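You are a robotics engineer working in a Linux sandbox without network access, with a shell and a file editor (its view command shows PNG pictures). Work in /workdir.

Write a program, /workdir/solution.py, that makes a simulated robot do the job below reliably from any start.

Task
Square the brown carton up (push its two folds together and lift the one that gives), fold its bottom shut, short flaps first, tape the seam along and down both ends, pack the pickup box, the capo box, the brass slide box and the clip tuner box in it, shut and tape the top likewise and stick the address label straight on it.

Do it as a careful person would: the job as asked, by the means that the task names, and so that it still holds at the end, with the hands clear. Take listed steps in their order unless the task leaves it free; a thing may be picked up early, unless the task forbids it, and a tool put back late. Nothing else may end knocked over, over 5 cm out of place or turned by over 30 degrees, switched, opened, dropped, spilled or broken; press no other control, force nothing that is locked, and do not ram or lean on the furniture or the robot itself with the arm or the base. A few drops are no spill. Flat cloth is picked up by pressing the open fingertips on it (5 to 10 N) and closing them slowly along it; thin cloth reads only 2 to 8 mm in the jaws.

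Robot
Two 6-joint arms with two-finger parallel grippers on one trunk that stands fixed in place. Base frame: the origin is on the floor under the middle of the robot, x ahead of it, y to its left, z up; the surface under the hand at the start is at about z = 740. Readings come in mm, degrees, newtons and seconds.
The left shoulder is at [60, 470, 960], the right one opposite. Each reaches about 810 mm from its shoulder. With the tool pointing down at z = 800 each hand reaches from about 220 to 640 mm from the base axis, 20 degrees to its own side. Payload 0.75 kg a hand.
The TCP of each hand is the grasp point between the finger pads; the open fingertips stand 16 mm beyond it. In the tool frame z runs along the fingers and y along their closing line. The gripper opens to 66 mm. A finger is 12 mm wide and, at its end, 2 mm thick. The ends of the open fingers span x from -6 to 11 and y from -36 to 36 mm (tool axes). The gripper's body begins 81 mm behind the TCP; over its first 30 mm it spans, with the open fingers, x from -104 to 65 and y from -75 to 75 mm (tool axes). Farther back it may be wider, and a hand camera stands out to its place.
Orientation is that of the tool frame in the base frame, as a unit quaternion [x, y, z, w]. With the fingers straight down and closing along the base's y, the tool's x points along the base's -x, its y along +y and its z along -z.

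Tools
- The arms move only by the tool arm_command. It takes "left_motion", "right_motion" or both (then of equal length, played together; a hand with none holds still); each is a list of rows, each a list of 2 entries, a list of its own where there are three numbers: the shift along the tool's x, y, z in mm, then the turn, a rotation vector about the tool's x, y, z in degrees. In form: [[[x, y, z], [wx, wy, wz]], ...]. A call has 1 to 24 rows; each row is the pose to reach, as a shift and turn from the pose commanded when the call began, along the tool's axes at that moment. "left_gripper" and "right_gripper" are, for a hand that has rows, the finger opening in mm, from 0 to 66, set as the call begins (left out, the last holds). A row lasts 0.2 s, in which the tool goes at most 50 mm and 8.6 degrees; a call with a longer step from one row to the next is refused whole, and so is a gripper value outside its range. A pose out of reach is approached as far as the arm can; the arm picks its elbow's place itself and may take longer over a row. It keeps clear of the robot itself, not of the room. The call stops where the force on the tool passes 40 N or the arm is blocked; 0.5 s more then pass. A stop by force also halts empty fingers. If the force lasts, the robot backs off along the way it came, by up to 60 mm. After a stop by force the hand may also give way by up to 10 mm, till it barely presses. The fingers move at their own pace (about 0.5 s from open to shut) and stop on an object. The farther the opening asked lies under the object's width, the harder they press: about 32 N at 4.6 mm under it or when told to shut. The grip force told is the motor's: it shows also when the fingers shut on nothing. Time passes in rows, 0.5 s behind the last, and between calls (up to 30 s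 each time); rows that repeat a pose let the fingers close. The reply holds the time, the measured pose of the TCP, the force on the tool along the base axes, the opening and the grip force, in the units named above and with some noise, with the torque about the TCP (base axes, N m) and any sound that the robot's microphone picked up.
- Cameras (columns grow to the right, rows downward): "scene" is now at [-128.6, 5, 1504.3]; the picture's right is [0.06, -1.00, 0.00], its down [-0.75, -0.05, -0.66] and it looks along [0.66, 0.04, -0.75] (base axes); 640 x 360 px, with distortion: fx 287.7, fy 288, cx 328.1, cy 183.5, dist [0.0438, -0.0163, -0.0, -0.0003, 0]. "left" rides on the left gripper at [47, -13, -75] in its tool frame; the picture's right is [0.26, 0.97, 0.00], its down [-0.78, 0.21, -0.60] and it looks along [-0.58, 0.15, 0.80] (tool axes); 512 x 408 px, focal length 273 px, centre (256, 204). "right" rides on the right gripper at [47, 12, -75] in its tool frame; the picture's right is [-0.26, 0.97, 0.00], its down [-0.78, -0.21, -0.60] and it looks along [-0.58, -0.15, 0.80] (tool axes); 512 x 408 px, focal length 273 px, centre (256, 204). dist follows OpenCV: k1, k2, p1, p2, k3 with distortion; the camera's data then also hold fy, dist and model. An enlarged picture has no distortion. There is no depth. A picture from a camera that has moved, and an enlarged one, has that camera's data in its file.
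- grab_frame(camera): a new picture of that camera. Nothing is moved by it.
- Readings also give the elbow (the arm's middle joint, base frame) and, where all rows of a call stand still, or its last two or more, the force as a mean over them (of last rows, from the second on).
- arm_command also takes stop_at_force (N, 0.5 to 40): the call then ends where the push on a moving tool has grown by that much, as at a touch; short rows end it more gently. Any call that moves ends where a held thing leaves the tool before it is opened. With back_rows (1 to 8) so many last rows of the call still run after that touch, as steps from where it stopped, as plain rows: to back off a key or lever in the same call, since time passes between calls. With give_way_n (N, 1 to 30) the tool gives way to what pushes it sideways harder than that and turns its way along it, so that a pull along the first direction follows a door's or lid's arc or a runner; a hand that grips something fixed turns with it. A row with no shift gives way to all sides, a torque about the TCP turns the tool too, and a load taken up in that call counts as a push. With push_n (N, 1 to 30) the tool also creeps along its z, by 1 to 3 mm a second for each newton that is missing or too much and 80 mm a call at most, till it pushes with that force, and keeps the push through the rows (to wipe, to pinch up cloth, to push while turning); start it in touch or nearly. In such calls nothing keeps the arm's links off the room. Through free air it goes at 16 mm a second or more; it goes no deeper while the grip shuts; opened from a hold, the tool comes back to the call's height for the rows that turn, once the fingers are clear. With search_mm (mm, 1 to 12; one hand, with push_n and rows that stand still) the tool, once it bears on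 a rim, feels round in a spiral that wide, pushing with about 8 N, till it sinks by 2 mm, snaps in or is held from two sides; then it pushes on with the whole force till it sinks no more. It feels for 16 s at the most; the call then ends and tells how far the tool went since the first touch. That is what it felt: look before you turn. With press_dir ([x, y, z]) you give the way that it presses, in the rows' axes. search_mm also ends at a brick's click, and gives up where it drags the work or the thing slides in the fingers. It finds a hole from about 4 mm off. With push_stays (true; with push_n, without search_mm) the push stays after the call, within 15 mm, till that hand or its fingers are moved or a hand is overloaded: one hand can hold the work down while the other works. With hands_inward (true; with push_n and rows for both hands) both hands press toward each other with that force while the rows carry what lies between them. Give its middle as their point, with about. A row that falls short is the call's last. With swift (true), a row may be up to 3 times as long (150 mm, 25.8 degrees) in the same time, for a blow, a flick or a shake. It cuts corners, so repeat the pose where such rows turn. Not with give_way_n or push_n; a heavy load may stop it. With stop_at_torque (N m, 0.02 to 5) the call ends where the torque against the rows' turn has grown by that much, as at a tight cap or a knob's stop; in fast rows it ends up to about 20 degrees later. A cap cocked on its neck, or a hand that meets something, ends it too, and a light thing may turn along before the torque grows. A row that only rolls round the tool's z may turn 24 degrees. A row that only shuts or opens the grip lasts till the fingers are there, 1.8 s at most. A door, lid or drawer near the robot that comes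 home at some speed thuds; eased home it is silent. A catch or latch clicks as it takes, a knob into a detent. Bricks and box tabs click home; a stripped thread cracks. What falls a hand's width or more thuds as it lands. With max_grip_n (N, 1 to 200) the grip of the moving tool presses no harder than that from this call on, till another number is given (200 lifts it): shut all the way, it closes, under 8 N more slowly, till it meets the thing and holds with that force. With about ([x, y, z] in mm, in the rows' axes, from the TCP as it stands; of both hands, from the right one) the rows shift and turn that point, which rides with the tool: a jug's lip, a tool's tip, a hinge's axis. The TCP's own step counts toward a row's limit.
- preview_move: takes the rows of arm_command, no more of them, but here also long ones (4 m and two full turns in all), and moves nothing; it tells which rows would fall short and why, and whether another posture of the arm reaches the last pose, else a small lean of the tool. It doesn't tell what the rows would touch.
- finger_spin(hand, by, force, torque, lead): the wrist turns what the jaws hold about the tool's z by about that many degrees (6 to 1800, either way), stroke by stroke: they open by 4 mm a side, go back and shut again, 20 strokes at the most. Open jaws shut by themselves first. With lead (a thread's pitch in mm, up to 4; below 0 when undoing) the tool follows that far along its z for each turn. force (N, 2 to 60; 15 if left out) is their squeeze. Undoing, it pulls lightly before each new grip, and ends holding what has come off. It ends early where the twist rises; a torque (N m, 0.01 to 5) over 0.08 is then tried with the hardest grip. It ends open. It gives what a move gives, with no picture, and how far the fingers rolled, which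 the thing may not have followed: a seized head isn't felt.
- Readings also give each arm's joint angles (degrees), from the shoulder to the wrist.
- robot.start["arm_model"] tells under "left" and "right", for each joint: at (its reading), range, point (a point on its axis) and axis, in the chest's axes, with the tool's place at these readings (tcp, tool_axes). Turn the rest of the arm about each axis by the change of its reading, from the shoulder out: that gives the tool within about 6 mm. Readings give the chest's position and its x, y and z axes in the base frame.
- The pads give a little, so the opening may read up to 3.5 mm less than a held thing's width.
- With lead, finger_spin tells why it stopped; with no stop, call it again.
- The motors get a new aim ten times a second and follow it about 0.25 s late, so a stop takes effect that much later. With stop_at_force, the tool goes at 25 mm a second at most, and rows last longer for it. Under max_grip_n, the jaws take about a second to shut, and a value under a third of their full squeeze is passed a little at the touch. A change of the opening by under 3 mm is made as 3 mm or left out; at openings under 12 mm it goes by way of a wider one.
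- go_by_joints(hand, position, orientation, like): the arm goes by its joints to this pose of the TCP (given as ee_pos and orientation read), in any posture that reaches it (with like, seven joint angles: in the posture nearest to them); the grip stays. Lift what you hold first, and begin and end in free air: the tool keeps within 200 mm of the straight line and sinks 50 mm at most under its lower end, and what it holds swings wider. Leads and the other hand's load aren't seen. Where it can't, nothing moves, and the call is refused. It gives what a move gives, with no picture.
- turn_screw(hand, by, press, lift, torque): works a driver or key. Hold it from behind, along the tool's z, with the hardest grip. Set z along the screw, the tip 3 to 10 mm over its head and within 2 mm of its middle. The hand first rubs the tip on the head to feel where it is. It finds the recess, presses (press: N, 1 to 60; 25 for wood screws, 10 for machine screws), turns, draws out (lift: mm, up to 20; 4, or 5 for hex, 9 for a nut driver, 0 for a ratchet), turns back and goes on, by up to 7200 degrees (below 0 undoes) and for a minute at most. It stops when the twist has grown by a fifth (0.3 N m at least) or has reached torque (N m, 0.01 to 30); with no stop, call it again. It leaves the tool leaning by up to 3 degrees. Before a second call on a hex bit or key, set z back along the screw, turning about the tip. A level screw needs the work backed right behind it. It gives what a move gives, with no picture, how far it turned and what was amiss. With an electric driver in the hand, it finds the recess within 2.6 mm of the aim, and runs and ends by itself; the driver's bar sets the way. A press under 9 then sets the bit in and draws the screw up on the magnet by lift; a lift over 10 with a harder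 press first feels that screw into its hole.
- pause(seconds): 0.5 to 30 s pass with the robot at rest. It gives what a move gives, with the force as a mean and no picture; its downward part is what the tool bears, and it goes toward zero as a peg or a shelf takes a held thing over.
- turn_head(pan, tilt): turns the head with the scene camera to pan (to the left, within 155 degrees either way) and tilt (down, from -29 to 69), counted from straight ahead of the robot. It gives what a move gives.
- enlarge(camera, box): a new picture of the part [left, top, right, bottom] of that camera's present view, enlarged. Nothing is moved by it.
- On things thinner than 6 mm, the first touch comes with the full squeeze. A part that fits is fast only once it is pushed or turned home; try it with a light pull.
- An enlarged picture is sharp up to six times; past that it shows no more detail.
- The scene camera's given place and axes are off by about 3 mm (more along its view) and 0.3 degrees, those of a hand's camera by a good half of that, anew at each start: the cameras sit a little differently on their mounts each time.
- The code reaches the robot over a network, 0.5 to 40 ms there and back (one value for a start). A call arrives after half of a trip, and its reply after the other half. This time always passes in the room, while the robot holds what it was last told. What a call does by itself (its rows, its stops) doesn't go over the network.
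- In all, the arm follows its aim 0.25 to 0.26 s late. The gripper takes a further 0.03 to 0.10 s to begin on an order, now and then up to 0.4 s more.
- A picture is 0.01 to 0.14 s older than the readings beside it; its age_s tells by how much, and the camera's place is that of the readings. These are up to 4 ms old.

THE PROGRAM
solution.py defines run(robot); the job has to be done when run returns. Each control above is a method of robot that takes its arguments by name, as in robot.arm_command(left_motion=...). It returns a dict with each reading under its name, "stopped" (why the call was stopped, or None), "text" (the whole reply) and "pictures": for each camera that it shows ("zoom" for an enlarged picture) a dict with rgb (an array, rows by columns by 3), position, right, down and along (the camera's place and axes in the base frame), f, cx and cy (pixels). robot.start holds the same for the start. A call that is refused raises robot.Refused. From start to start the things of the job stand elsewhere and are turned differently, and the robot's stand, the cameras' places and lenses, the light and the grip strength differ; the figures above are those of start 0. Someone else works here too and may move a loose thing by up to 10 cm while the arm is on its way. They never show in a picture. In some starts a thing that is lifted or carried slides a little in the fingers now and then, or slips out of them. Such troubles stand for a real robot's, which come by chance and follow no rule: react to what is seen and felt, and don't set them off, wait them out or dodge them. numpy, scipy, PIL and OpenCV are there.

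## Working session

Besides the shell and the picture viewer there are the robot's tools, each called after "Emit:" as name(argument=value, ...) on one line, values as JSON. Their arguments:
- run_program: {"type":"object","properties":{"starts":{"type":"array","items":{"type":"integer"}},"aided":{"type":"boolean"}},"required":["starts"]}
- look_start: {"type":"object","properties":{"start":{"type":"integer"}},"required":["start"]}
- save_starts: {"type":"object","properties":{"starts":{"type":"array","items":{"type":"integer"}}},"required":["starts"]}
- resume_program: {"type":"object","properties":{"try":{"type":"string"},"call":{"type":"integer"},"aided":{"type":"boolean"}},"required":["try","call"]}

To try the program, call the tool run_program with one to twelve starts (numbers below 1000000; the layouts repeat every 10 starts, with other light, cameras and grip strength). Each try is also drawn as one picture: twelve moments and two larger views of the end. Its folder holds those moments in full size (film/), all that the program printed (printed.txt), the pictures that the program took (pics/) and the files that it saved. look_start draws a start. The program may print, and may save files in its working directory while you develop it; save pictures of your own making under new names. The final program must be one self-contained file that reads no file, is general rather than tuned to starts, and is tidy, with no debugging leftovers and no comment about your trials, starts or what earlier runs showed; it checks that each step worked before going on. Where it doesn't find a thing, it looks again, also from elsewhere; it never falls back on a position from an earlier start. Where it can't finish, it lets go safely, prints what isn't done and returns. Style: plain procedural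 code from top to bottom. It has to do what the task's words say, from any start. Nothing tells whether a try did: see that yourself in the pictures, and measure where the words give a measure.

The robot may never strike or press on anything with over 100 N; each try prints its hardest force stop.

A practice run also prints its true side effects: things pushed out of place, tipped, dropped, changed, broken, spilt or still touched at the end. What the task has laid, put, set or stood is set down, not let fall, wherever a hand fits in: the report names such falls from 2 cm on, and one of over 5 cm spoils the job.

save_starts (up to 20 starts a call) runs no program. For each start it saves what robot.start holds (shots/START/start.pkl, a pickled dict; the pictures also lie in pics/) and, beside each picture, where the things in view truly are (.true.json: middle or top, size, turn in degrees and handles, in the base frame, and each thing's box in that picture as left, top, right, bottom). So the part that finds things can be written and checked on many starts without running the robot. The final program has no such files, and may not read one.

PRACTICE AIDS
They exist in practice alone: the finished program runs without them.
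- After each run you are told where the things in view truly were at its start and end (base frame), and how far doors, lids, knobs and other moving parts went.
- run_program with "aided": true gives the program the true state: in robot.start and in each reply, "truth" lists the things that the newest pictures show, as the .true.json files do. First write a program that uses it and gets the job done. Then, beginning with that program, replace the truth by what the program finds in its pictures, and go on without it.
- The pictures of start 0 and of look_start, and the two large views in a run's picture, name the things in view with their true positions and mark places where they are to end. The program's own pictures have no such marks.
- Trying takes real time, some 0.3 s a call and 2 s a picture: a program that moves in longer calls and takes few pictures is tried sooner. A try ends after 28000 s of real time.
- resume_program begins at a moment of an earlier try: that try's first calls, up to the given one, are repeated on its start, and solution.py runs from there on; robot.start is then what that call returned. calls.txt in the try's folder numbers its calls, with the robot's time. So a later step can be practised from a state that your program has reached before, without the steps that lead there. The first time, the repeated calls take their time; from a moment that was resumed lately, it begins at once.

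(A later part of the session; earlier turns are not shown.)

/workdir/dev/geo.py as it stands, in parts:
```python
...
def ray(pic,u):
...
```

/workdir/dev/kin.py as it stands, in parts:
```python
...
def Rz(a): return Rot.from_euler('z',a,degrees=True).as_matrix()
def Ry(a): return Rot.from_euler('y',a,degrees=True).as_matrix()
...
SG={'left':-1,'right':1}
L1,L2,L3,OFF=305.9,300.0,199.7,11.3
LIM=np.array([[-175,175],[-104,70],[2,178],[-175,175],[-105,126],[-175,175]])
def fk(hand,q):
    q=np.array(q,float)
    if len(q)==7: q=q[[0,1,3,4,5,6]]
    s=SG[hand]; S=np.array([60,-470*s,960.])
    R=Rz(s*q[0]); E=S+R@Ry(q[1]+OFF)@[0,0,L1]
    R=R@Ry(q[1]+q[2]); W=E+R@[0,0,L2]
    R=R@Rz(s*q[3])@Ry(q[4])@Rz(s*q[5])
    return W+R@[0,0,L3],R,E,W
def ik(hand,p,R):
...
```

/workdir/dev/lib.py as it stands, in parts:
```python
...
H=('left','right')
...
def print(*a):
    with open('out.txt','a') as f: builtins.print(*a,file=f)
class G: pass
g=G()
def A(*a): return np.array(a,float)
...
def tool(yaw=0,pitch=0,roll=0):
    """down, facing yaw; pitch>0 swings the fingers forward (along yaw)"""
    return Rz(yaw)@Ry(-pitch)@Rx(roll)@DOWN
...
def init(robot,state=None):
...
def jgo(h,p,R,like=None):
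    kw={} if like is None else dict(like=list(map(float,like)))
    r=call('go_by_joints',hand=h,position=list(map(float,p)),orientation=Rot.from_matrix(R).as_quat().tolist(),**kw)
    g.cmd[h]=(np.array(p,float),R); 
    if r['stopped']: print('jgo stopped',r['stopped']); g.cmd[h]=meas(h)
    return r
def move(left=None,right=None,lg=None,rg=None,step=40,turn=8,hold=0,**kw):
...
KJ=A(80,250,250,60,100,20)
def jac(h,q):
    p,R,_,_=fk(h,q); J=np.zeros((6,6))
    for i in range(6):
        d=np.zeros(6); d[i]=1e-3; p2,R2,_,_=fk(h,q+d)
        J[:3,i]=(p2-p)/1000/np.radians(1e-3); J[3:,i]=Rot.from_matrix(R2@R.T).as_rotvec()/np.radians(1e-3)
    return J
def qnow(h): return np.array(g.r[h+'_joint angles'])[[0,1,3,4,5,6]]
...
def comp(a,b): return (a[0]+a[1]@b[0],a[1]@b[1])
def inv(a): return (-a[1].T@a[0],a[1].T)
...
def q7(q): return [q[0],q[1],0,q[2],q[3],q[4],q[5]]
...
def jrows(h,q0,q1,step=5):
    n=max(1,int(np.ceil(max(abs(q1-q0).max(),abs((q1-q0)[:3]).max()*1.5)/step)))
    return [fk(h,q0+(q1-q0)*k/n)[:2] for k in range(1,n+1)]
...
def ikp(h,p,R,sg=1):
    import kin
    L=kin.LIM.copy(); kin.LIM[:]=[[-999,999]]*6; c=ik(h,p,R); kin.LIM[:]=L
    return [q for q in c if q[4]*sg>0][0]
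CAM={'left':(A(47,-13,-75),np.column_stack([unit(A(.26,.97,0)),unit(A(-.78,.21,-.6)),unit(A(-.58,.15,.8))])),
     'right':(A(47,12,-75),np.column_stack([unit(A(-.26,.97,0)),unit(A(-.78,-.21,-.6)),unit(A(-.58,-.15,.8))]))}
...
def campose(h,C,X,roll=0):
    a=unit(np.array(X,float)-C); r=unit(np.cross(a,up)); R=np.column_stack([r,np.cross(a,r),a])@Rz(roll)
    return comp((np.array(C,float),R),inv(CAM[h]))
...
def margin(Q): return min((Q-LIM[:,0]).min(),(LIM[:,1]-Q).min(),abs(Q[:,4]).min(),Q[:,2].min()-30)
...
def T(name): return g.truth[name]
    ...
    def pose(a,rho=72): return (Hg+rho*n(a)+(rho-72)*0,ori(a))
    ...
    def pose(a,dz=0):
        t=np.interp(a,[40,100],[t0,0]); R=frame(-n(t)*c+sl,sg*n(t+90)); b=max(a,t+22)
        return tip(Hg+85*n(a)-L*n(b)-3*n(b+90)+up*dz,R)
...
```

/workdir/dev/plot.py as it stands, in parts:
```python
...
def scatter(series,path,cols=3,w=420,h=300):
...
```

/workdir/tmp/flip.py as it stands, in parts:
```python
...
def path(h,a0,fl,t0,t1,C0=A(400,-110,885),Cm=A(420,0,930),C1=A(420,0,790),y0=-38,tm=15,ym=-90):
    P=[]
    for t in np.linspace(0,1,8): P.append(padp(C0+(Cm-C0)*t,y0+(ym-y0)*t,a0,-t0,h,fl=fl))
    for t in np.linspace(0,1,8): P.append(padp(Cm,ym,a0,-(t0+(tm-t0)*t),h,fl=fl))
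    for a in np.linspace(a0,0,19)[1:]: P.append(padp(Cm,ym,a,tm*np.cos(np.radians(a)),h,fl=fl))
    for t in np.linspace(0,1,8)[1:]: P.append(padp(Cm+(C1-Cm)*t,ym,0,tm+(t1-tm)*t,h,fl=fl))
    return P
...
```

View /workdir/tmp/a.png

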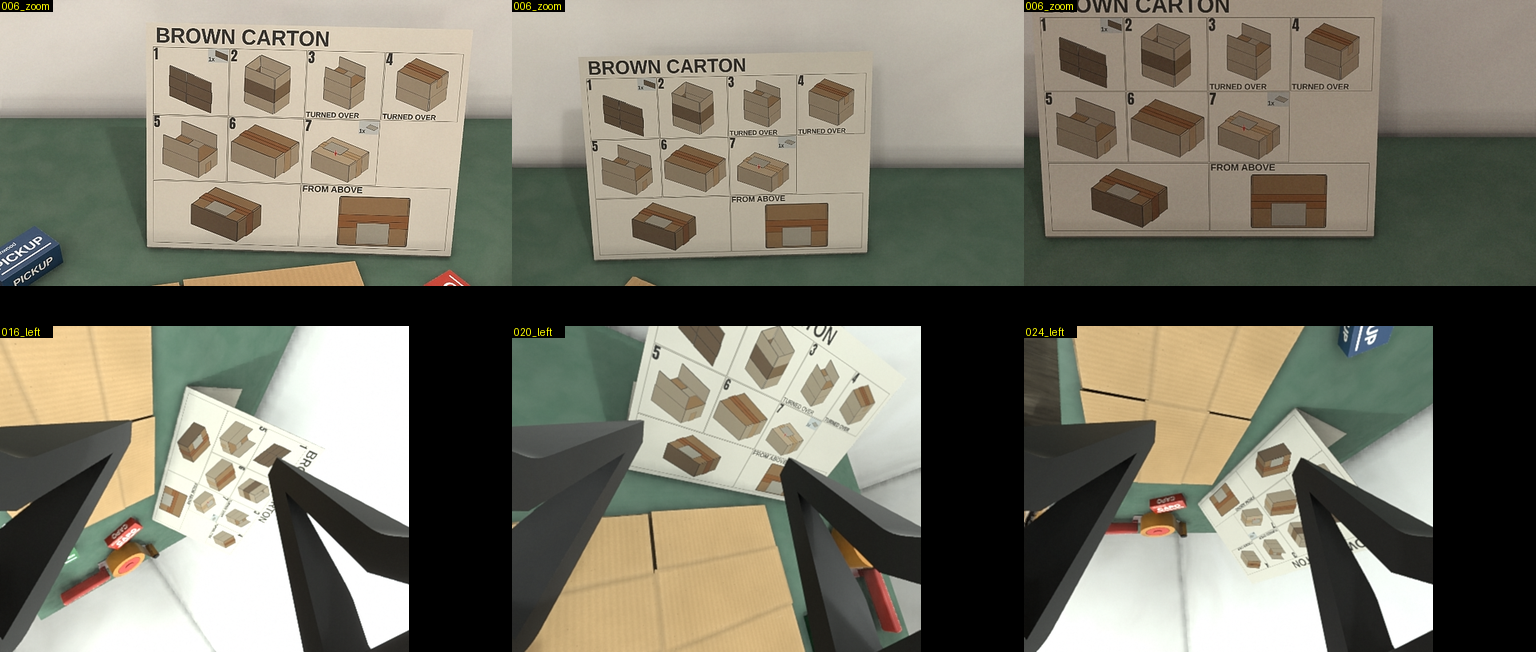

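```bash
cd /workdir; cat > dev/cal2.py <<'EOF'
import sys; sys.path.insert(0,'/workdir/dev')
from lib import *
from builtins import print
np.set_printoptions(precision=2)
def pts3(Z,u,pl):
    n=Rz(pl[0])@Ry(pl[1])@A(-1,0,0); r=ray(Z,u); X0=A(pl[2],0,740)
    return Z['position']+r*(((X0-Z['position'])@n)/(r@n))[:,None]
def pnp(X,s):
    p=s['pic']; K=np.array([[p['f'],0,p['cx']-.5],[0,p['f'],p['cy']-.5],[0,0,1]]); R=np.array([p['right'],p['down'],p['along']]); U,_,V=np.linalg.svd(R); R=U@V
    rv=cv2.Rodrigues(R)[0]; t=-(R@p['position'])[:,None]
    rv,t=cv2.solvePnPRefineLM(X,s['m'][1].astype(float),K,None,rv,t)
    e=cv2.projectPoints(X,rv,t,K,None)[0][:,0]-s['m'][1]; R=cv2.Rodrigues(rv)[0]
    return (-R.T@t[:,0],R.T),e
if __name__=='__main__':
  for run in sys.argv[1:]:
    d=pickle.load(open(f'tmp/cal_{run}.pkl','rb')); Z=d['Z']; S=[s for s in d['shots'] if s['m'] is not None]
    x0={'10':655,'11':612,'13':640}[run[-2:]]
    f=lambda x:np.concatenate([pnp(pts3(Z,s['m'][0]+.5,[x[0],x[1],x0]),s)[1].ravel() for s in S])
    r=least_squares(f,[0,28],diff_step=1e-3,x_scale=1,loss='soft_l1',f_scale=.3); pl=[*r.x,x0]
    print(run,'plane',r.x,'rms',r.fun.std())
    for s in S: s['cam']=pnp(pts3(Z,s['m'][0]+.5,pl),s)[0]
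    for h in H:
        D=[]
        for s in S:
            if s['h']!=h: continue
            P=comp(s['cam'],inv(CAM[h])); q=ikp(h,*P,np.sign(s['q'][4])); dq=(q-s['q']+180)%360-180; D.append(np.r_[dq,P[0]-s['p'][0]])
        D=np.array(D); print(h,np.median(D,0),np.median(abs(D-np.median(D,0)),0)*1.5)
    d['S']=S; d['pl']=pl; pickle.dump(d,open(f'tmp/cal_{run}.pkl','wb'))
EOF
time python3 dev/cal2.py 060_start10 060_start11 060_start13; python3 -c "
import pickle;d=pickle.load(open('/workdir/shots/0/start.pkl','rb'));print(d['arm_model']['left']); print([k for k in d])"
```

```text
060_start10 plane [-2.47 29.94] rms 0.10976036183483372
left [-1.29 -1.37  1.64  2.64 -0.45 -2.58 -0.38  9.89  1.21] [0.29 0.29 0.32 0.55 0.78 1.16 3.08 4.13 3.7 ]
right [  2.59  -0.98   1.42  -2.11  -1.29  -2.15 -15.31  14.87   3.28] [0.49 0.64 0.76 1.15 1.1  1.33 5.45 7.31 7.22]
060_start11 plane [ 2.19 29.57] rms 0.1026230077458524
left [  1.44   0.5   -0.11  -3.2   -1.4   -4.33  -5.89 -11.54  -2.91] [0.38 0.47 0.45 0.83 1.06 1.21 5.55 7.55 6.91]
right [-0.11 -0.58  1.06  0.19 -0.85  3.58 -0.65 -1.5  -0.16] [0.1  0.4  0.62 0.41 0.44 0.84 0.84 1.71 1.03]
060_start13 plane [ 0.06 29.96] rms 0.09241353789711464
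left [  0.69  -4.15   0.95   4.77   4.78  -1.69 -14.39   6.49  26.33] [ 0.98  1.49  1.15  1.28  1.84  4.3  12.31 23.95 15.56]
right [  4.28  -6.29   3.54   0.84   0.39  -1.33 -33.82   9.4   23.76] [1.02 1.73 1.71 4.9  4.22 5.64 2.09 5.87 4.5 ]
{'at': [38.9, 0.98, 0.0, 93.92, 0.0, 86.25, 38.77], 'range': [[-175.0, 175.0], [-104.0, 70.0], [0.0, 0.0], [2.0, 178.0], [-175.0, 175.0], [-105.0, 126.0], [-175.0, 175.0]], 'point': [[60.0, 470.0, -48.0], [60.0, 470.0, 0.0], [60.0, 470.0, 0.0], [110.3, 429.4, 298.9], [265.4, 304.2, 281.9], [343.0, 241.7, 273.3], [341.3, 243.0, 168.6]], 'axis': [[0.0, 0.0, -1.0], [0.6279, 0.7783, 0.0], [0.0, 0.0, 0.0], [0.6279, 0.7783, 0.0], [-0.7754, 0.6256, 0.0854], [0.6279, 0.7783, 0.0], [0.0157, -0.0126, 0.9998]], 'slides': [False, False, False, False, False, False, False], 'tcp': [339.9, 244.2, 73.6], 'tool_axes': [[-0.9999, 0.0014, 0.0149], [0.0016, 0.9999, 0.0126], [-0.0149, 0.0126, -0.9998]]}
['stopped', 'text', 'time_s', 'left_ee_pos', 'left_orientation', 'left_force', 'left_ft_torque', 'left_finger_gap', 'left_gripper_force', 'left_joint angles', 'left_elbow', 'right_ee_pos', 'right_orientation', 'right_force', 'right_ft_torque', 'right_finger_gap', 'right_gripper_force', 'right_joint angles', 'right_elbow', 'chest position', 'chest axes', 'head pan, tilt', 'pictures', 'arm_model']
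real	0m3.032s
user	0m5.009s
sys	0m0.068s
```

```bash
cd /workdir; cat > dev/cal3.py <<'EOF'
import sys; sys.path.insert(0,'/workdir/dev')
from lib import *
from builtins import print
np.set_printoptions(precision=2)
RUNS=['060_start10','060_start11','060_start13']
D=[pickle.load(open(f'tmp/cal_{r}.pkl','rb')) for r in RUNS]
def rm(w): return cv2.Rodrigues(np.radians(np.array(w,float)))[0]
def lg(R): return np.degrees(cv2.Rodrigues(R)[0][:,0])
def grav(h,q):
    """lever of gravity for each joint: columns = mass at elbow, wrist, tool (z along), tool x offset"""
    def pot(q):
        p,R,E,W=fk(h,q); return A(E[2],W[2],(W+R[:,2]*100)[2],R[2,0]*30)
    return np.array([(pot(q+np.eye(6)[i]*1e-3)-pot(q))/np.radians(1e-3)/1000 for i in range(6)])
for d in D:
    for s in d['S']:
        s['J']=jac(s['h'],s['q']); s['g']=grav(s['h'],s['q']); p=s['pic']; R=np.array([p['right'],p['down'],p['along']]).T; U,_,V=np.linalg.svd(R)
        s['rc']=(p['position'],U@V); s['mount']=comp(inv(s['p']),s['rc']); s['F0']=inv(fk(s['h'],s['q'])[:2])
for h in H:
    M=[s['mount'] for d in D for s in d['S'] if s['h']==h]; print(h,np.mean([m[0] for m in M],0),np.std([m[0] for m in M],0))
def res(d,x,flex=None,raw=False):
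    out=[]; Z=d['Z']['position']; Rw=rm(x[3:6])
    for s in d['S']:
        i=H.index(s['h']); y=x[7+12*i:19+12*i]
        dq=y[:6]+(flex(s) if flex else 0)
        Tt=comp(comp(fk(s['h'],s['q']+dq)[:2],s['F0']),s['rc']); Tt=comp(Tt,(y[6:9],rm(y[9:])))
        C=(Z+x[:3]+Rw@(s['cam'][0]-Z)*(1+x[6]/1000),Rw@s['cam'][1])
        a=comp(C,inv(s['mount'])); b=comp(Tt,inv(s['mount']))
        out.append(np.r_[a[0]-b[0],lg(a[1]@b[1].T)])
    out=np.array(out)
    if raw: return out
    return np.r_[(out*[1,1,1,3,3,3]).ravel(),x[:3]/3,x[3:6]/.3,x[13:16]/2,x[16:19]/.2,x[25:28]/2,x[28:31]/.2]
if __name__=='__main__':
  for d in D:
    r=least_squares(lambda x:res(d,x),np.zeros(31),loss='soft_l1',f_scale=2); x=r.x; e=res(d,x,raw=True); d['x']=x
    print('world',x[:7]); 
    for i,h in enumerate(H):
        k=[s['h']==h for s in d['S']]; print(' ',h,x[7+12*i:19+12*i],'\n     rms',e[k].std(0))
    for s,ee in zip(d['S'],e): s['dq']=np.degrees(np.linalg.solve(s['J'],np.r_[ee[:3]/1000,np.radians(ee[3:])]))
  pickle.dump(D,open('tmp/calall.pkl','wb'))
EOF
time python3 dev/cal3.py; cat dev/plot.py
```

```text
left [ 46.62 -12.06 -74.6 ] [0.82 0.83 0.7 ]
right [ 47.19  12.37 -75.28] [0.73 0.8  0.6 ]
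world [ 6.64 -7.31 -0.45 -0.03 -0.25  0.34 -3.02]
  left [-1.11 -0.62 -0.01  2.47 -0.11 -2.27  0.32 -0.03  0.58  0.03 -0.01 -0.01] 
     rms [0.35 0.36 0.46 0.08 0.07 0.04]
  right [ 1.13 -0.43  0.17 -2.87 -1.94 -2.19  0.28 -1.58 -2.4   0.03 -0.09 -0.07] 
     rms [0.29 0.35 0.36 0.08 0.07 0.07]
world [ 4.39  3.55  6.08 -0.22  0.35 -0.32  2.84]
  left [ 1.14  0.46 -0.45 -2.9  -1.18 -4.27 -1.25 -0.56  3.01 -0.01  0.04  0.04] 
     rms [0.76 0.72 0.63 0.2  0.22 0.18]
  right [-0.41 -0.36  0.33  0.48 -0.76  3.15 -0.07 -1.65 -1.65 -0.08  0.   -0.  ] 
     rms [0.59 0.75 0.52 0.21 0.17 0.18]
world [-2.68 -4.19  1.28 -0.04 -0.12  0.69 51.22]
  left [-2.1  -0.64  0.38  4.54  3.91 -2.35 -1.12 -0.22  2.05 -0.1  -0.09 -0.06] 
     rms [0.73 0.63 0.72 0.15 0.19 0.08]
  right [ 0.8  -0.56  0.48 -0.47 -0.51 -2.06  0.29  0.34 -2.91 -0.19  0.12  0.08] 
     rms [0.59 0.37 0.45 0.08 0.1  0.07]
import numpy as np, cv2
def scatter(series,path,cols=3,w=420,h=300):
    rows=(len(series)+cols-1)//cols; M=np.full((rows*h,cols*w,3),255,np.uint8)
    for k,(name,x,y) in enumerate(series):
        x=np.asarray(x,float);y=np.asarray(y,float); im=M[(k//cols)*h:(k//cols+1)*h,(k%cols)*w:(k%cols+1)*w]
        x0,x1,y0,y1=x.min(),x.max()+1e-9,y.min(),y.max()+1e-9
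        fx=lambda v:int(40+(v-x0)/(x1-x0)*(w-60)); fy=lambda v:int(h-25-(v-y0)/(y1-y0)*(h-50))
        if x0<0<x1: cv2.line(im,(fx(0),20),(fx(0),h-20),(200,200,200))
        if y0<0<y1: cv2.line(im,(40,fy(0)),(w-20,fy(0)),(200,200,200))
        for a,b in zip(x,y): cv2.circle(im,(fx(a),fy(b)),2,(200,0,0),-1)
        cv2.putText(im,f'{name} x[{x0:.2f},{x1:.2f}] y[{y0:.2f},{y1:.2f}]',(5,14),0,0.45,(0,0,0))
    cv2.imwrite(path,M)
real	0m9.150s
user	0m13.488s
sys	0m0.052s
```

```bash
cd /workdir
cat > dev/sag.py <<'EOF'
import sys,glob; sys.path.insert(0,'/workdir/dev')
from lib import *
from builtins import print
from plot import scatter
np.set_printoptions(precision=3)
def grav(h,q):
    def pot(q):
        p,R,E,W=fk(h,q); return A(E[2],W[2],100*R[2,2],R[2,0]*30)
    return np.array([(pot(q+np.eye(6)[i]*1e-3)-pot(q))/np.radians(1e-3)/1000 for i in range(6)])
rows=[]
for run in ['060_start10','060_start11','060_start13']:
    prev={}
    with open(f'runs/{run}/log.pkl','rb') as f:
        while 1:
            try: n,cmd,r=pickle.load(f)
            except EOFError: break
            for h in H:
                q=np.array(r[h+'_joint angles'])[[0,1,3,4,5,6]]; qc=ikp(h,*cmd[h],np.sign(q[4])); qc=q+(qc-q+180)%360-180
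                if h in prev and abs(qc-prev[h]).max()>1 and abs(q[4])>15: rows.append(dict(run=run,h=h,q=q,e=q-qc,d=qc-prev[h],g=grav(h,q),F=r[h+'_force']))
                prev[h]=qc
print(len(rows)); pickle.dump(rows,open('tmp/sag.pkl','wb')); ser=[]
for j in range(6):
    for run in ['060_start10','060_start11','060_start13']:
      for h in H:
        R=[r for r in rows if abs(r['d'][j])>3 and r['run']==run and r['h']==h]
        X=np.array([np.r_[np.sign(r['d'][j]),r['g'][j],1] for r in R]); y=np.array([r['e'][j] for r in R])
        X[abs(X)<1e-6]=0
        c=np.linalg.lstsq(X,y,rcond=1e-4)[0]; print(j,run[-2:],h[0],len(R),c,'rms',round((X@c-y).std(),3))
EOF
python3 dev/sag.py
```

```text
215
0 10 l 27 [-0.311  0.     0.     0.     0.    -0.04 ] rms 0.16
0 10 r 29 [-0.281  0.     0.     0.     0.    -0.403] rms 0.317
0 11 l 27 [-0.278  0.     0.     0.     0.    -0.107] rms 0.211
0 11 r 31 [-0.085  0.     0.     0.     0.    -0.264] rms 0.43
0 13 l 26 [-0.237  0.     0.     0.     0.     0.019] rms 0.156
0 13 r 30 [-0.184  0.     0.     0.     0.    -0.084] rms 0.361
1 10 l 31 [-0.675  0.002 -3.702 -1.865  0.758 -1.369] rms 0.108
1 10 r 31 [-0.69  -3.549 -0.274  0.513 -3.703 -0.018] rms 0.284
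1 11 l 29 [-0.578  3.248 -6.668 -7.016 -3.089 -2.033] rms 0.228
1 11 r 31 [-0.719  1.296 -4.001  1.048  4.92  -1.567] rms 0.552
1 13 l 27 [-0.733  0.246 -3.67   0.533  0.405 -1.011] rms 0.121
1 13 r 35 [-0.669 -1.326 -0.562 -3.273  8.404 -0.561] rms 0.155
2 10 l 32 [-0.384 -0.    -3.134 -6.932 12.837 -1.469] rms 0.218
2 10 r 26 [-0.185  0.    -8.435 -5.719 -2.936 -2.893] rms 0.465
2 11 l 22 [-0.358  0.    -2.2    1.525  5.105 -0.69 ] rms 0.323
2 11 r 30 [-0.542 -0.     0.591 -2.702  6.153 -0.023] rms 0.226
2 13 l 23 [-0.557  0.    -1.065  0.366 -6.984 -0.215] rms 0.139
2 13 r 34 [-0.532  0.    -1.753  2.003 -1.926 -0.095] rms 0.21
3 10 l 39 [-0.297 -0.     0.     0.067  4.094  0.24 ] rms 0.376
3 10 r 34 [-0.398 -0.    -0.     7.318 -8.75   0.101] rms 0.467
3 11 l 32 [ -0.439   0.     -0.     -0.041 -14.281  -0.442] rms 0.352
3 11 r 33 [ -0.347  -0.      0.      8.15  -14.631   0.418] rms 0.785
3 13 l 30 [-0.288 -0.     0.    -1.928 -4.174 -0.172] rms 0.275
3 13 r 38 [-0.297 -0.     0.     2.121 -9.317  0.604] rms 0.336
4 10 l 37 [-0.153 -0.     0.    -4.162 -0.583  0.097] rms 0.245
4 10 r 33 [-0.124 -0.     0.     0.056 -3.526 -0.063] rms 0.386
4 11 l 29 [-0.195 -0.    -0.    -3.149  4.792 -0.069] rms 0.344
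4 11 r 35 [-0.189  0.    -0.    -0.446  8.507  0.088] rms 0.293
4 13 l 28 [-0.236  0.    -0.    -2.333  8.864  0.065] rms 0.176
4 13 r 32 [-0.257  0.    -0.     0.646  5.787  0.027] rms 0.298
5 10 l 35 [-0.332 -0.     0.     0.    -1.281 -0.221] rms 0.452
5 10 r 34 [-0.282  0.     0.     0.    -2.392  0.006] rms 0.64
5 11 l 28 [-0.491  0.     0.     0.     4.602  0.056] rms 0.427
5 11 r 35 [-0.356 -0.     0.     0.     4.168 -0.22 ] rms 0.734
5 13 l 30 [-0.266  0.     0.     0.     6.622 -0.11 ] rms 0.282
5 13 r 39 [-0.305  0.     0.     0.    -2.362 -0.126] rms 0.468
```

```bash
cd /workdir; cat > /tmp/t.py <<'EOF'
import sys,glob; sys.path.insert(0,'/workdir/dev')
from lib import *
from builtins import print
import kin
np.set_printoptions(precision=2)
D=pickle.load(open('tmp/calall.pkl','rb'))
def lg(R): return np.degrees(cv2.Rodrigues(R)[0][:,0])
for d in D:
  for h in H:
    E=np.array([np.r_[fk(h,s['q'])[0]-s['p'][0],lg(fk(h,s['q'])[1]@s['p'][1].T)] for s in d['S'] if s['h']==h]); print(h,E.mean(0),E.std(0))
def f(x):
    kin.L1,kin.L2,kin.L3,kin.OFF=x
    return np.concatenate([fk(s['h'],s['q'])[0]-s['p'][0] for d in D for s in d['S']])
r=least_squares(f,[305.9,300,199.7,11.3]); print(r.x,r.fun.std())
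d=pickle.load(open('runs/060_start10/calib.pkl','rb')); s=d['shots'][3]; print(s['q'],s['p'][0],s['F']); print(d['start']['text'][:1500])
EOF
python3 /tmp/t.py
```

```text
left [ 0.18 -0.17 -0.13  0.04 -0.02 -0.01] [0.22 0.26 0.35 0.08 0.06 0.05]
right [ 0.18  0.18 -0.22 -0.03 -0.02  0.  ] [0.23 0.26 0.32 0.06 0.06 0.07]
left [ 0.1  -0.23 -0.26  0.01 -0.01 -0.03] [0.23 0.28 0.32 0.06 0.07 0.07]
right [ 0.11  0.28 -0.19 -0.06 -0.    0.03] [0.3  0.22 0.36 0.06 0.05 0.05]
left [ 0.14 -0.19 -0.32  0.05  0.02 -0.02] [0.28 0.29 0.25 0.05 0.04 0.07]
right [ 0.19  0.18 -0.15 -0.02 -0.02  0.03] [0.28 0.27 0.33 0.06 0.07 0.07]
[305.93 300.05 199.72  11.22] 0.2737087715760958
[  5.5  47.9  62.5  90.1 103.9 -34.1] [ 537.9  228.7 1028.9] [-11.7, 0.1, 0.8]
time_s: 0.0
left_ee_pos: [364.6, 205.1, 1048.7]
left_orientation: [0.002, 1.0, 0.008, -0.008]
left_force: [-0.4, 0.1, 0.3]
left_ft_torque: [-0.02, -0.02, 0.0]
left_finger_gap: 66.1
left_gripper_force: 0.0
left_joint angles: [41.0, 9.4, 0.0, 80.2, 0.0, 91.7, 40.8]
left_elbow: [142.0, 399.2, 1246.0]
right_ee_pos: [284.0, -48.2, 1048.3]
right_orientation: [-0.003, 1.0, -0.01, -0.006]
right_force: [-0.2, 0.5, 0.0]
right_ft_torque: [0.0, -0.05, -0.02]
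right_finger_gap: 66.1
right_gripper_force: 0.1
right_joint angles: [62.0, 26.2, 0.0, 55.2, 0.1, 100.0, 61.6]
right_elbow: [147.1, -306.0, 1203.0]
chest position: [0.1, 0.0, 960.0]
chest axes: [[1.0, -0.0004, 0.0], [0.0004, 1.0, 0.0], [0.0, 0.0, 1.0]]
head pan, tilt: [20.1, 44.4]
```

```bash
cd /workdir; sed -i 's/L1,L2,L3,OFF=305.9,300.0,199.7,11.3/L1,L2,L3,OFF=305.9,300.0,199.7,11.22/' dev/kin.py; cat > solution.py <<'EOF'
import sys; sys.path.insert(0,'/workdir/dev')
from lib import *
def run(robot):
    init(robot)
    rng=np.random.default_rng(int(abs(robot.start['left_ee_pos'][0])*10)); L=[]
    def log(tag):
        for h in H: L.append(dict(tag=tag,h=h,q=qnow(h),qc=Q[h].copy(),F=g.r[h+'_force'],T=g.r[h+'_ft_torque'],t=g.r['time_s']))
    Q={}
    for h in H:
        P=(A(330,400 if h=='left' else -400,1080),tool(0)); Q[h]=ikp(h,*P); jgo(h,*P,like=q7(Q[h]))
    log('jgo')
    def go(T,step=5,hold=0):
        n=max(1,int(np.ceil(max(max(abs(T[h]-Q[h]).max(),abs(T[h]-Q[h])[:3].sum()*1.2) for h in H)/step)))
        r=move(**{h:[fk(h,Q[h]+(T[h]-Q[h])*k/n)[:2] for k in range(1,n+1)] for h in H},step=49,turn=8.5,hold=hold)
        if r['stopped']:
            for h in H: jgo(h,*fk(h,T[h])[:2],like=q7(T[h]))
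        Q.update(T); return not r['stopped']
    for i in range(36):
        T={}
        for h in H:
            s=1 if h=='left' else -1
            while 1:
                p=A(rng.uniform(280,520),s*rng.uniform(170,560),rng.uniform(930,1080)); R=tool(rng.uniform(-180,180),rng.uniform(0,70))@Rz(rng.uniform(-180,180))
                c=[q for q in ik(h,p,R) if q[4]>20 and margin(q[None])>12]
                if not c: continue
                rows=jrows(h,Q[h],c[0])
                if min(p[2] for p,R in rows)>915 and max(p[0] for p,R in rows)<540 and min(p[1]*s for p,R in rows)>160 and min(p[0] for p,R in rows)>250: break
            T[h]=c[0]
        if go(T): log('big')
        if i%3==0: go(dict(Q),hold=5); log('wait')
        for a in (3,1,.5):
            if go({h:Q[h]+a*rng.choice([-1,1],6) for h in H},step=2): log(a)
    pickle.dump(L,open('sag.pkl','wb'))
EOF
```

```text
(no output)
```

Emit:
run_program(starts=[14,25], aided=true)

```text
start 14: the program ran to its end; ended at 465 s after 197 calls; force stops 0; side effects: none; picture: runs/061_start14/film.png
truly, at the start (base frame, mm): brown carton middle [371.0, 101.0, 742.0], turned -91.0 degrees; pickup box middle [402.0, 328.0, 758.0], turned -13.0 degrees; brown carton inside top [326.0, 102.0, 828.0], turned -91.0 degrees; capo box middle [461.0, -228.0, 753.0], turned 4.0 degrees; brass slide box middle [346.0, 428.0, 757.0], turned 152.0 degrees; clip tuner box middle [343.0, -226.0, 755.0], turned 158.0 degrees; address label middle [558.0, 421.0, 815.0], turned -121.0 degrees; brown carton back wall middle [368.0, -68.0, 752.0], turned to 178.0 degrees (shut 90.0, open 0.0); brown carton back bottom flap middle [274.0, -67.0, 752.0], turned to 0.0 degrees (shut 90.0, open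 0.0); brown carton back top flap middle [461.0, -70.0, 752.0], turned to 0.0 degrees (shut 90.0, open 0.0); label feeder middle [581.0, 408.0, 777.0], turned -121.0 degrees; brown carton front bottom flap middle [277.0, 103.0, 742.0], turned to 0.0 degrees (shut 90.0, open 0.0); brown carton left wall middle [371.0, 137.0, 749.0], turned to 2.0 degrees (shut 90.0, open 0.0); brown carton left bottom flap middle [281.0, 138.0, 749.0], turned to 0.0 degrees (shut 90.0, open 0.0); brown carton front top flap middle [465.0, 100.0, 742.0], turned to 0.0 degrees (shut 90.0, open 0.0); brown carton left top flap middle [461.0, 135.0, 749.0], turned to 0.0 degrees (shut 90.0, open 0.0)
truly, at the end (base frame, mm): brown carton middle [371.0, 101.0, 742.0], turned -91.0 degrees; pickup box middle [402.0, 328.0, 758.0], turned -13.0 degrees; brown carton inside top [326.0, 102.0, 828.0], turned -91.0 degrees; capo box middle [461.0, -228.0, 753.0], turned 4.0 degrees; brass slide box middle [346.0, 428.0, 757.0], turned 152.0 degrees; clip tuner box middle [343.0, -226.0, 755.0], turned 158.0 degrees; address label middle [558.0, 421.0, 815.0], turned -121.0 degrees; label feeder middle [581.0, 408.0, 777.0], turned -121.0 degrees; red tape gun middle [496.0, -397.0, 769.0], turned 21.0 degrees
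truly, parts that move: brown carton back wall turns from 90 (shut) to 0 (open) degrees: 178 at the start, 178 to 178 on the way, 178 at the end; brown carton back bottom flap turns from 90 (shut) to 0 (open) degrees: 0 at the start, 0 to 0 on the way, 0 at the end; brown carton back top flap turns from 90 (shut) to 0 (open) degrees: 0 at the start, 0 to 0 on the way, 0 at the end; brown carton front bottom flap turns from 90 (shut) to 0 (open) degrees: 0 at the start, 0 to 0 on the way, 0 at the end; brown carton left wall turns from 90 (shut) to 0 (open) degrees: 2 at the start, 2 to 2 on the way, 2 at the end; brown carton left bottom flap turns from 90 (shut) to 0 (open) degrees: 0 at the start, 0 to 0 on the way, 0 at the end; brown carton front top flap turns from 90 (shut) to 0 (open) degrees: 0 at the start, 0 to 0 on the way, 0 at the end; brown carton left top flap turns from 90 (shut) to 0 (open) degrees: 0 at the start, 0 to 0 on the way, 0 at the end

start 25: the program ran to its end; ended at 438 s after 190 calls; force stops 0; side effects: none; picture: runs/061_start25/film.png
truly, at the start (base frame, mm): brown carton middle [490.0, 135.0, 742.0], turned -90.0 degrees; pickup box middle [515.0, 320.0, 758.0], turned -2.0 degrees; brown carton inside top [445.0, 135.0, 828.0], turned -90.0 degrees; capo box middle [515.0, -218.0, 753.0], turned 2.0 degrees; brass slide box middle [379.0, 356.0, 757.0], turned -10.0 degrees; clip tuner box middle [390.0, -225.0, 755.0], turned 4.0 degrees; address label middle [525.0, 440.0, 815.0], turned -90.0 degrees; brown carton back bottom flap middle [396.0, -35.0, 752.0], turned to 0.0 degrees (shut 90.0, open 0.0); brown carton back wall middle [490.0, -35.0, 752.0], turned to 178.0 degrees (shut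 90.0, open 0.0); brown carton front bottom flap middle [396.0, 135.0, 742.0], turned to 0.0 degrees (shut 90.0, open 0.0); label feeder middle [551.0, 440.0, 777.0], turned -90.0 degrees; brown carton left bottom flap middle [400.0, 170.0, 749.0], turned to 0.0 degrees (shut 90.0, open 0.0); brown carton back top flap middle [584.0, -35.0, 752.0], turned to 0.0 degrees (shut 90.0, open 0.0); brown carton left wall middle [490.0, 170.0, 749.0], turned to 2.0 degrees (shut 90.0, open 0.0); brown carton front top flap middle [584.0, 135.0, 742.0], turned to 0.0 degrees (shut 90.0, open 0.0); brown carton left top flap middle [580.0, 170.0, 749.0], turned to 0.0 degrees (shut 90.0, open 0.0)
truly, at the end (base frame, mm): brown carton middle [490.0, 135.0, 742.0], turned -90.0 degrees; pickup box middle [515.0, 320.0, 758.0], turned -2.0 degrees; brown carton inside top [445.0, 135.0, 828.0], turned -90.0 degrees; capo box middle [515.0, -218.0, 753.0], turned 2.0 degrees; brass slide box middle [379.0, 356.0, 757.0], turned -10.0 degrees; clip tuner box middle [390.0, -225.0, 755.0], turned 4.0 degrees; address label middle [525.0, 440.0, 815.0], turned -90.0 degrees; brown carton left bottom flap middle [400.0, 170.0, 749.0], turned to 0.0 degrees (shut 90.0, open 0.0); red tape gun middle [514.0, -356.0, 769.0], turned 10.0 degrees; brown carton left wall middle [490.0, 170.0, 749.0], turned to 2.0 degrees (shut 90.0, open 0.0); brown carton front bottom flap middle [396.0, 135.0, 742.0], turned to 0.0 degrees (shut 90.0, open 0.0); brown carton left top flap middle [580.0, 170.0, 749.0], turned to 0.0 degrees (shut 90.0, open 0.0); brown carton front top flap middle [584.0, 135.0, 742.0], turned to 0.0 degrees (shut 90.0, open 0.0); label feeder middle [551.0, 440.0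, 777.0], turned -90.0 degrees; brown carton back bottom flap middle [396.0, -35.0, 752.0], turned to 0.0 degrees (shut 90.0, open 0.0); brown carton back wall middle [490.0, -35.0, 752.0], turned to 178.0 degrees (shut 90.0, open 0.0)
truly, parts that move: brown carton back bottom flap turns from 90 (shut) to 0 (open) degrees: 0 at the start, 0 to 0 on the way, 0 at the end; brown carton back wall turns from 90 (shut) to 0 (open) degrees: 178 at the start, 178 to 178 on the way, 178 at the end; brown carton front bottom flap turns from 90 (shut) to 0 (open) degrees: 0 at the start, 0 to 0 on the way, 0 at the end; brown carton left bottom flap turns from 90 (shut) to 0 (open) degrees: 0 at the start, 0 to 0 on the way, 0 at the end; brown carton back top flap turns from 90 (shut) to 0 (open) degrees: 0 at the start, 0 to 0 on the way, 0 at the end; brown carton left wall turns from 90 (shut) to 0 (open) degrees: 2 at the start, 2 to 2 on the way, 2 at the end; brown carton front top flap turns from 90 (shut) to 0 (open) degrees: 0 at the start, 0 to 0 on the way, 0 at the end; brown carton left top flap turns from 90 (shut) to 0 (open) degrees: 0 at the start, 0 to 0 on the way, 0 at the end
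```

```bash
cd /workdir; cat runs/061*/out.txt | cut -c1-200 | head; cat > dev/sag.py <<'EOF'
import sys,glob; sys.path.insert(0,'/workdir/dev')
from lib import *
from builtins import print
from plot import scatter
np.set_printoptions(precision=2)
def grav(h,q):
    def pot(q):
        p,R,E,W=fk(h,q); return A(E[2],W[2],100*R[2,2],R[2,0]*30)
    return np.array([(pot(q+np.eye(6)[i]*1e-3)-pot(q))/np.radians(1e-3)/1000 for i in range(6)])
rows=[]
for run in ['061_start14','061_start25']:
    prev={}
    for r in pickle.load(open(f'runs/{run}/sag.pkl','rb')):
        h=r['h']; r['run']=run; r['e']=r['q']-r['qc']; r['g']=grav(h,r['q'])
        if h in prev: r['d']=r['qc']-prev[h]['qc']; r['dq']=r['q']-prev[h]['q']; rows.append(r)
        prev[h]=r
print('wait',np.abs([r['dq'] for r in rows if r['tag']=='wait']).mean(0)); ser=[]
for j in range(6):
    for run in ['061_start14','061_start25']:
      for h in H:
        R=[r for r in rows if abs(r['d'][j])>2.5 and r['run']==run and r['h']==h]
        X=np.array([np.r_[np.sign(r['d'][j]),r['g'][j]] for r in R]); y=np.array([r['e'][j] for r in R])
        X[abs(X)<1e-6]=0
        c=np.linalg.lstsq(X,y,rcond=1e-4)[0]; print(j,run[-2:],h[0],len(R),c,'rms',round((X@c-y).std(),3))
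    R=[r for r in rows if r['tag']!='wait']
    ser.append((f'j{j} d',[np.clip(r['d'][j],-6,6)+np.random.randn()*.08 for r in R],[r['e'][j]-r['g'][j]@c[1:] for r in R]))
scatter(ser,'tmp/a.png')
EOF
python3 dev/sag.py
```

```text
wait [0.04 0.05 0.09 0.07 0.04 0.07]
0 14 l 68 [-0.34  0.    0.    0.    0.  ] rms 0.119
0 14 r 70 [-0.25  0.    0.    0.    0.  ] rms 0.111
0 25 l 68 [-0.28  0.    0.    0.    0.  ] rms 0.107
0 25 r 70 [-0.24  0.    0.    0.    0.  ] rms 0.144
1 14 l 68 [-0.54 -1.77 -1.71 -0.98 -0.24] rms 0.122
1 14 r 69 [-0.51 -2.01 -1.48 -0.93  1.23] rms 0.154
1 25 l 71 [-0.53 -1.31 -1.73 -0.02 -0.24] rms 0.165
1 25 r 71 [-0.53 -1.44 -1.51 -2.13  1.74] rms 0.184
2 14 l 66 [-0.56 -0.   -1.98 -2.32 -0.18] rms 0.131
2 14 r 71 [-0.49  0.   -2.24 -2.28  0.29] rms 0.13
2 25 l 70 [-0.46  0.   -2.02 -1.86 -0.31] rms 0.12
2 25 r 72 [-0.55 -0.   -2.05 -0.2  -1.06] rms 0.143
3 14 l 71 [-0.16 -0.    0.   -6.    4.  ] rms 0.164
3 14 r 72 [-0.18 -0.    0.   -5.28  3.03] rms 0.134
3 25 l 71 [-0.2  -0.    0.   -5.24  3.64] rms 0.158
3 25 r 70 [-0.11  0.    0.   -4.97  4.22] rms 0.218
4 14 l 70 [-0.14 -0.    0.   -2.78  2.28] rms 0.17
4 14 r 70 [-0.12  0.    0.   -3.29  1.57] rms 0.15
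4 25 l 69 [-0.13  0.    0.   -3.07  1.13] rms 0.132
4 25 r 71 [-0.14  0.    0.   -3.38  3.19] rms 0.151
5 14 l 71 [-0.4   0.    0.    0.    1.28] rms 0.23
5 14 r 71 [-0.38  0.    0.    0.    7.17] rms 0.185
5 25 l 71 [-0.34  0.    0.    0.    0.6 ] rms 0.2
5 25 r 72 [-0.37  0.    0.    0.   -6.7 ] rms 0.287cat: 'runs/061*/out.txt': No such file or directory
```

View /workdir/tmp/a.png

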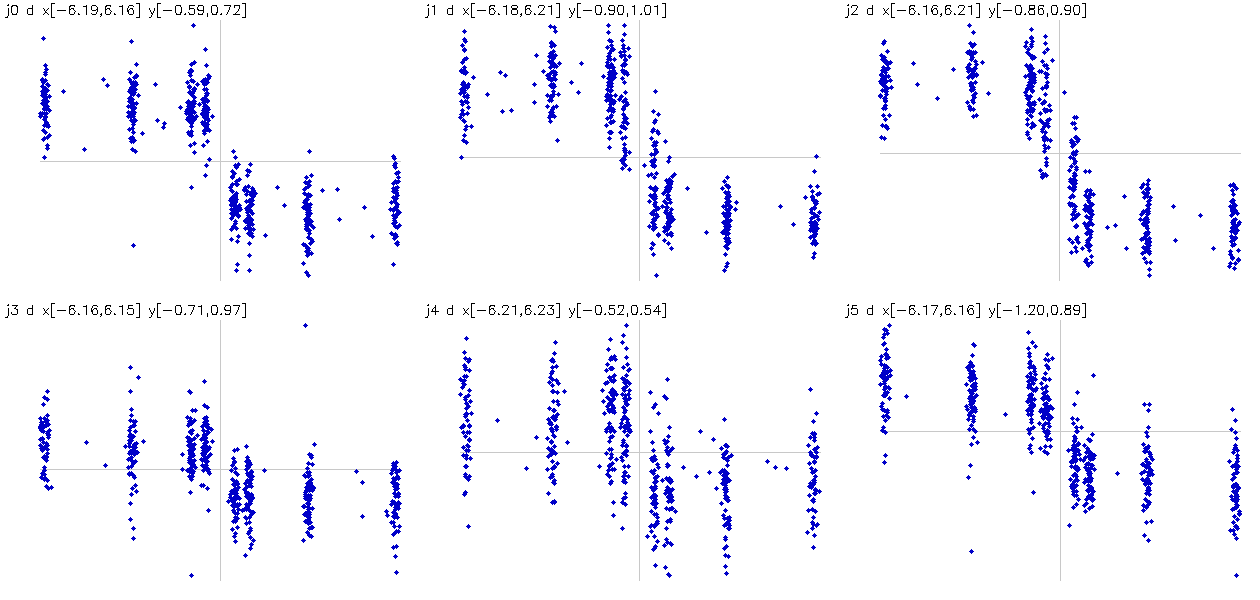

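```bash
cd /workdir
cat > /tmp/t.py <<'EOF'
import sys,glob; sys.path.insert(0,'/workdir/dev')
from lib import *
from builtins import print
np.set_printoptions(precision=2)
exec(open('dev/sag.py').read().split("print('wait'")[0].split("np.set_printoptions(precision=2)")[1])
R=[r for r in rows if r['tag'] in('big',3)]
def f(x):
    return np.concatenate([((r['e']+np.degrees(r['g']@x[:4]/KJ)+x[4:]*np.sign(r['d']))*(abs(r['d'])>2)) for r in R])
r=least_squares(f,np.ones(10),loss='soft_l1',f_scale=.2); print(r.x,r.fun.reshape(-1,6).std(0))
E=np.array([jac(a['h'],a['q'])[:3]@np.radians(e)*1000 for a,e in zip(R,r.fun.reshape(-1,6))]); print(E.std(0))
# periodic part?
res=r.fun.reshape(-1,6)
for j in range(6):
    k=[a['run'][-2:]=='14' and a['h']=='left' for a in R]; q=np.array([a['q'][j] for a in R])[k]; y=res[k,j]
    print(j,'corr with |g|',np.corrcoef([abs(a['g'][j]@r.x[:4])+1e-6*np.random.rand() for a in R],-res[:,j]*np.sign([a['d'][j] for a in R]))[0,1].round(2), 'big-vs-3',[round(float(np.mean([-e[j]*np.sign(a['d'][j]) for a,e in zip(R,res) if a['tag']==t])),2) for t in('big',3)])
EOF
python3 /tmp/t.py
```

```text
[ 3.06  8.39  5.42 -1.85  0.28  0.52  0.52  0.17  0.13  0.37] [0.13 0.17 0.15 0.18 0.15 0.24]
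[0.56 0.58 0.92]
0 corr with |g| -0.06 big-vs-3 [-0.02, 0.01]
1 corr with |g| 0.74 big-vs-3 [-0.03, 0.02]
2 corr with |g| 0.12 big-vs-3 [-0.01, 0.0]
3 corr with |g| 0.15 big-vs-3 [0.01, -0.02]
4 corr with |g| 0.11 big-vs-3 [-0.01, 0.01]
5 corr with |g| -0.02 big-vs-3 [0.05, -0.06]
```

```bash
cd /workdir; cat >> /tmp/t.py <<'EOF'
def f(x):
    return np.concatenate([((r['e']+(s:=np.degrees(r['g']@x[:4]/KJ))+(x[4:10]+x[10]*abs(s))*np.sign(r['d']))*(abs(r['d'])>2)) for r in R])
r=least_squares(f,np.ones(11),loss='soft_l1',f_scale=.2); print(r.x,r.fun.reshape(-1,6).std(0))
E=np.array([jac(a['h'],a['q'])[:3]@np.radians(e)*1000 for a,e in zip(R,r.fun.reshape(-1,6))]); print(E.std(0))
EOF
python3 /tmp/t.py | tail -2
cat > dev/calsel.py <<'EOF'
import sys; sys.path.insert(0,'/workdir/dev')
from lib import *
from builtins import print
np.set_printoptions(precision=2)
rng=np.random.default_rng(0)
def rm(w): return cv2.Rodrigues(np.radians(np.array(w,float)))[0]
S0=A(-130,0,1500); X=A(730,-20,870)
grid=np.array([X+A(np.sin(.52)*b,a,np.cos(.52)*b) for a in np.linspace(-180,180,6) for b in np.linspace(-120,120,5)])
def world(x,P):
    d=(P-S0)@rm(x[3:6]).T; o=S0+x[:3]; n=Rz(x[6])@Ry(30+x[7])@A(-1,0,0)
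    return o+d*(((X+n*x[8]-o)@n)/(d@n))[:,None]
def cam(h,q,x):
    y=x[9+12*H.index(h):][:12]; return comp(comp(fk(h,q+y[:6])[:2],CAM[h]),(y[6:9],rm(y[9:])))
def pix(h,q,x):
    p,R=cam(h,q,x); d=(world(x,grid)-p)@R; return 273*d[:,:2]/d[:,2:]
def J(f):
    f0=f(np.zeros(33)); return np.array([(f(np.eye(33)[i]*1e-3)-f0).ravel()/1e-3 for i in range(33)]).T
prior=np.diag(1/np.r_[3,3,3,.3,.3,.3,20,2,50,[2,1,1,4,4,4,2,2,2,.2,.2,.2]*2]**2)
C=[]
for h in H:
    s=1 if h=='left' else -1
    for x,y,z in [(300,100,1150),(300,300,980),(430,50,1000),(430,330,1100),(400,-80,1130),(330,0,950)]:
        for roll in range(0,360,45):
            P=campose(h,A(x,y*s,z),X,roll*s)
            for q in ik(h,*P):
                if q[4]<15 or margin(q[None])<10 or P[0][2]<900: continue
                u=pix(h,q,np.zeros(33)); j=J(lambda v:pix(h,q,v))
                jq=j[:,9+12*H.index(h):][:,:6]; N=np.eye(len(j))*.3**2+jq@jq.T*.1**2
                C.append((h,(x,y,z,roll),q,j.T@np.linalg.solve(N,j)))
print(len(C))
Wk=[]
for h in H:
    s=1 if h=='left' else -1
    for i in range(30):
        c=[q for q in ik(h,A(rng.uniform(330,520),s*rng.uniform(-50,350),rng.uniform(760,980)),tool(rng.uniform(-180,180),rng.uniform(0,50))@Rz(rng.uniform(-180,180))) if q[4]>0]
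        if c: Wk.append(J(lambda v:(fk(h,c[0]+v[9+12*H.index(h):][:6])[0]-S0-v[:3])@rm(v[3:6])))
Wk=np.vstack(Wk); M=Wk.T@Wk/len(Wk)*3
I=prior.copy(); keys=sorted({c[1] for c in C if sum(d[1]==c[1] for d in C)==2})
for n in range(8):
    best=min(keys,key=lambda k:np.trace(np.linalg.solve(I+sum(c[3] for c in C if c[1]==k),M)))
    I=I+sum(c[3] for c in C if c[1]==best); print(best,[c[2].round() for c in C if c[1]==best][0],np.sqrt(np.trace(np.linalg.solve(I,M))).round(2),np.sqrt(np.diag(np.linalg.inv(I)))[:6])
EOF
python3 dev/calsel.py
```

```text
[ 3.65  8.6   4.86 -1.62  0.28  0.1   0.21  0.09  0.1   0.36  0.55] [0.13 0.12 0.14 0.18 0.15 0.24]
[0.53 0.58 0.53]
66
(430, 50, 1000, 135) [43. 30. 77.  9. 28. 38.] 7.03 [2.84 2.57 2.83 0.28 0.25 0.24]
(300, 300, 980, 315) [  56.   23.  148. -136.   98.   24.] 3.46 [2.18 2.1  2.11 0.2  0.19 0.16]
(430, 330, 1100, 180) [ 20.   5.  89.  14.  63. -48.] 2.69 [2.07 1.98 1.93 0.12 0.15 0.14]
(430, 50, 1000, 315) [  62.   53.   64. -102.   78.  -35.] 2.3 [1.93 1.67 1.73 0.1  0.12 0.12]
(300, 100, 1150, 0) [  70.    9.  113. -115.   63.  -66.] 2.14 [1.8  1.6  1.61 0.1  0.12 0.11]
(430, 330, 1100, 90) [  2.  15.  95.  71.  80. -16.] 2.0 [1.74 1.53 1.53 0.09 0.11 0.1 ]
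(430, 50, 1000, 0) [  56.   46.   88. -135.   69.  -47.] 1.91 [1.66 1.44 1.44 0.09 0.1  0.1 ]
(300, 100, 1150, 0) [  70.    9.  113. -115.   63.  -66.] 1.83 [1.59 1.4  1.38 0.09 0.1  0.1 ]
```

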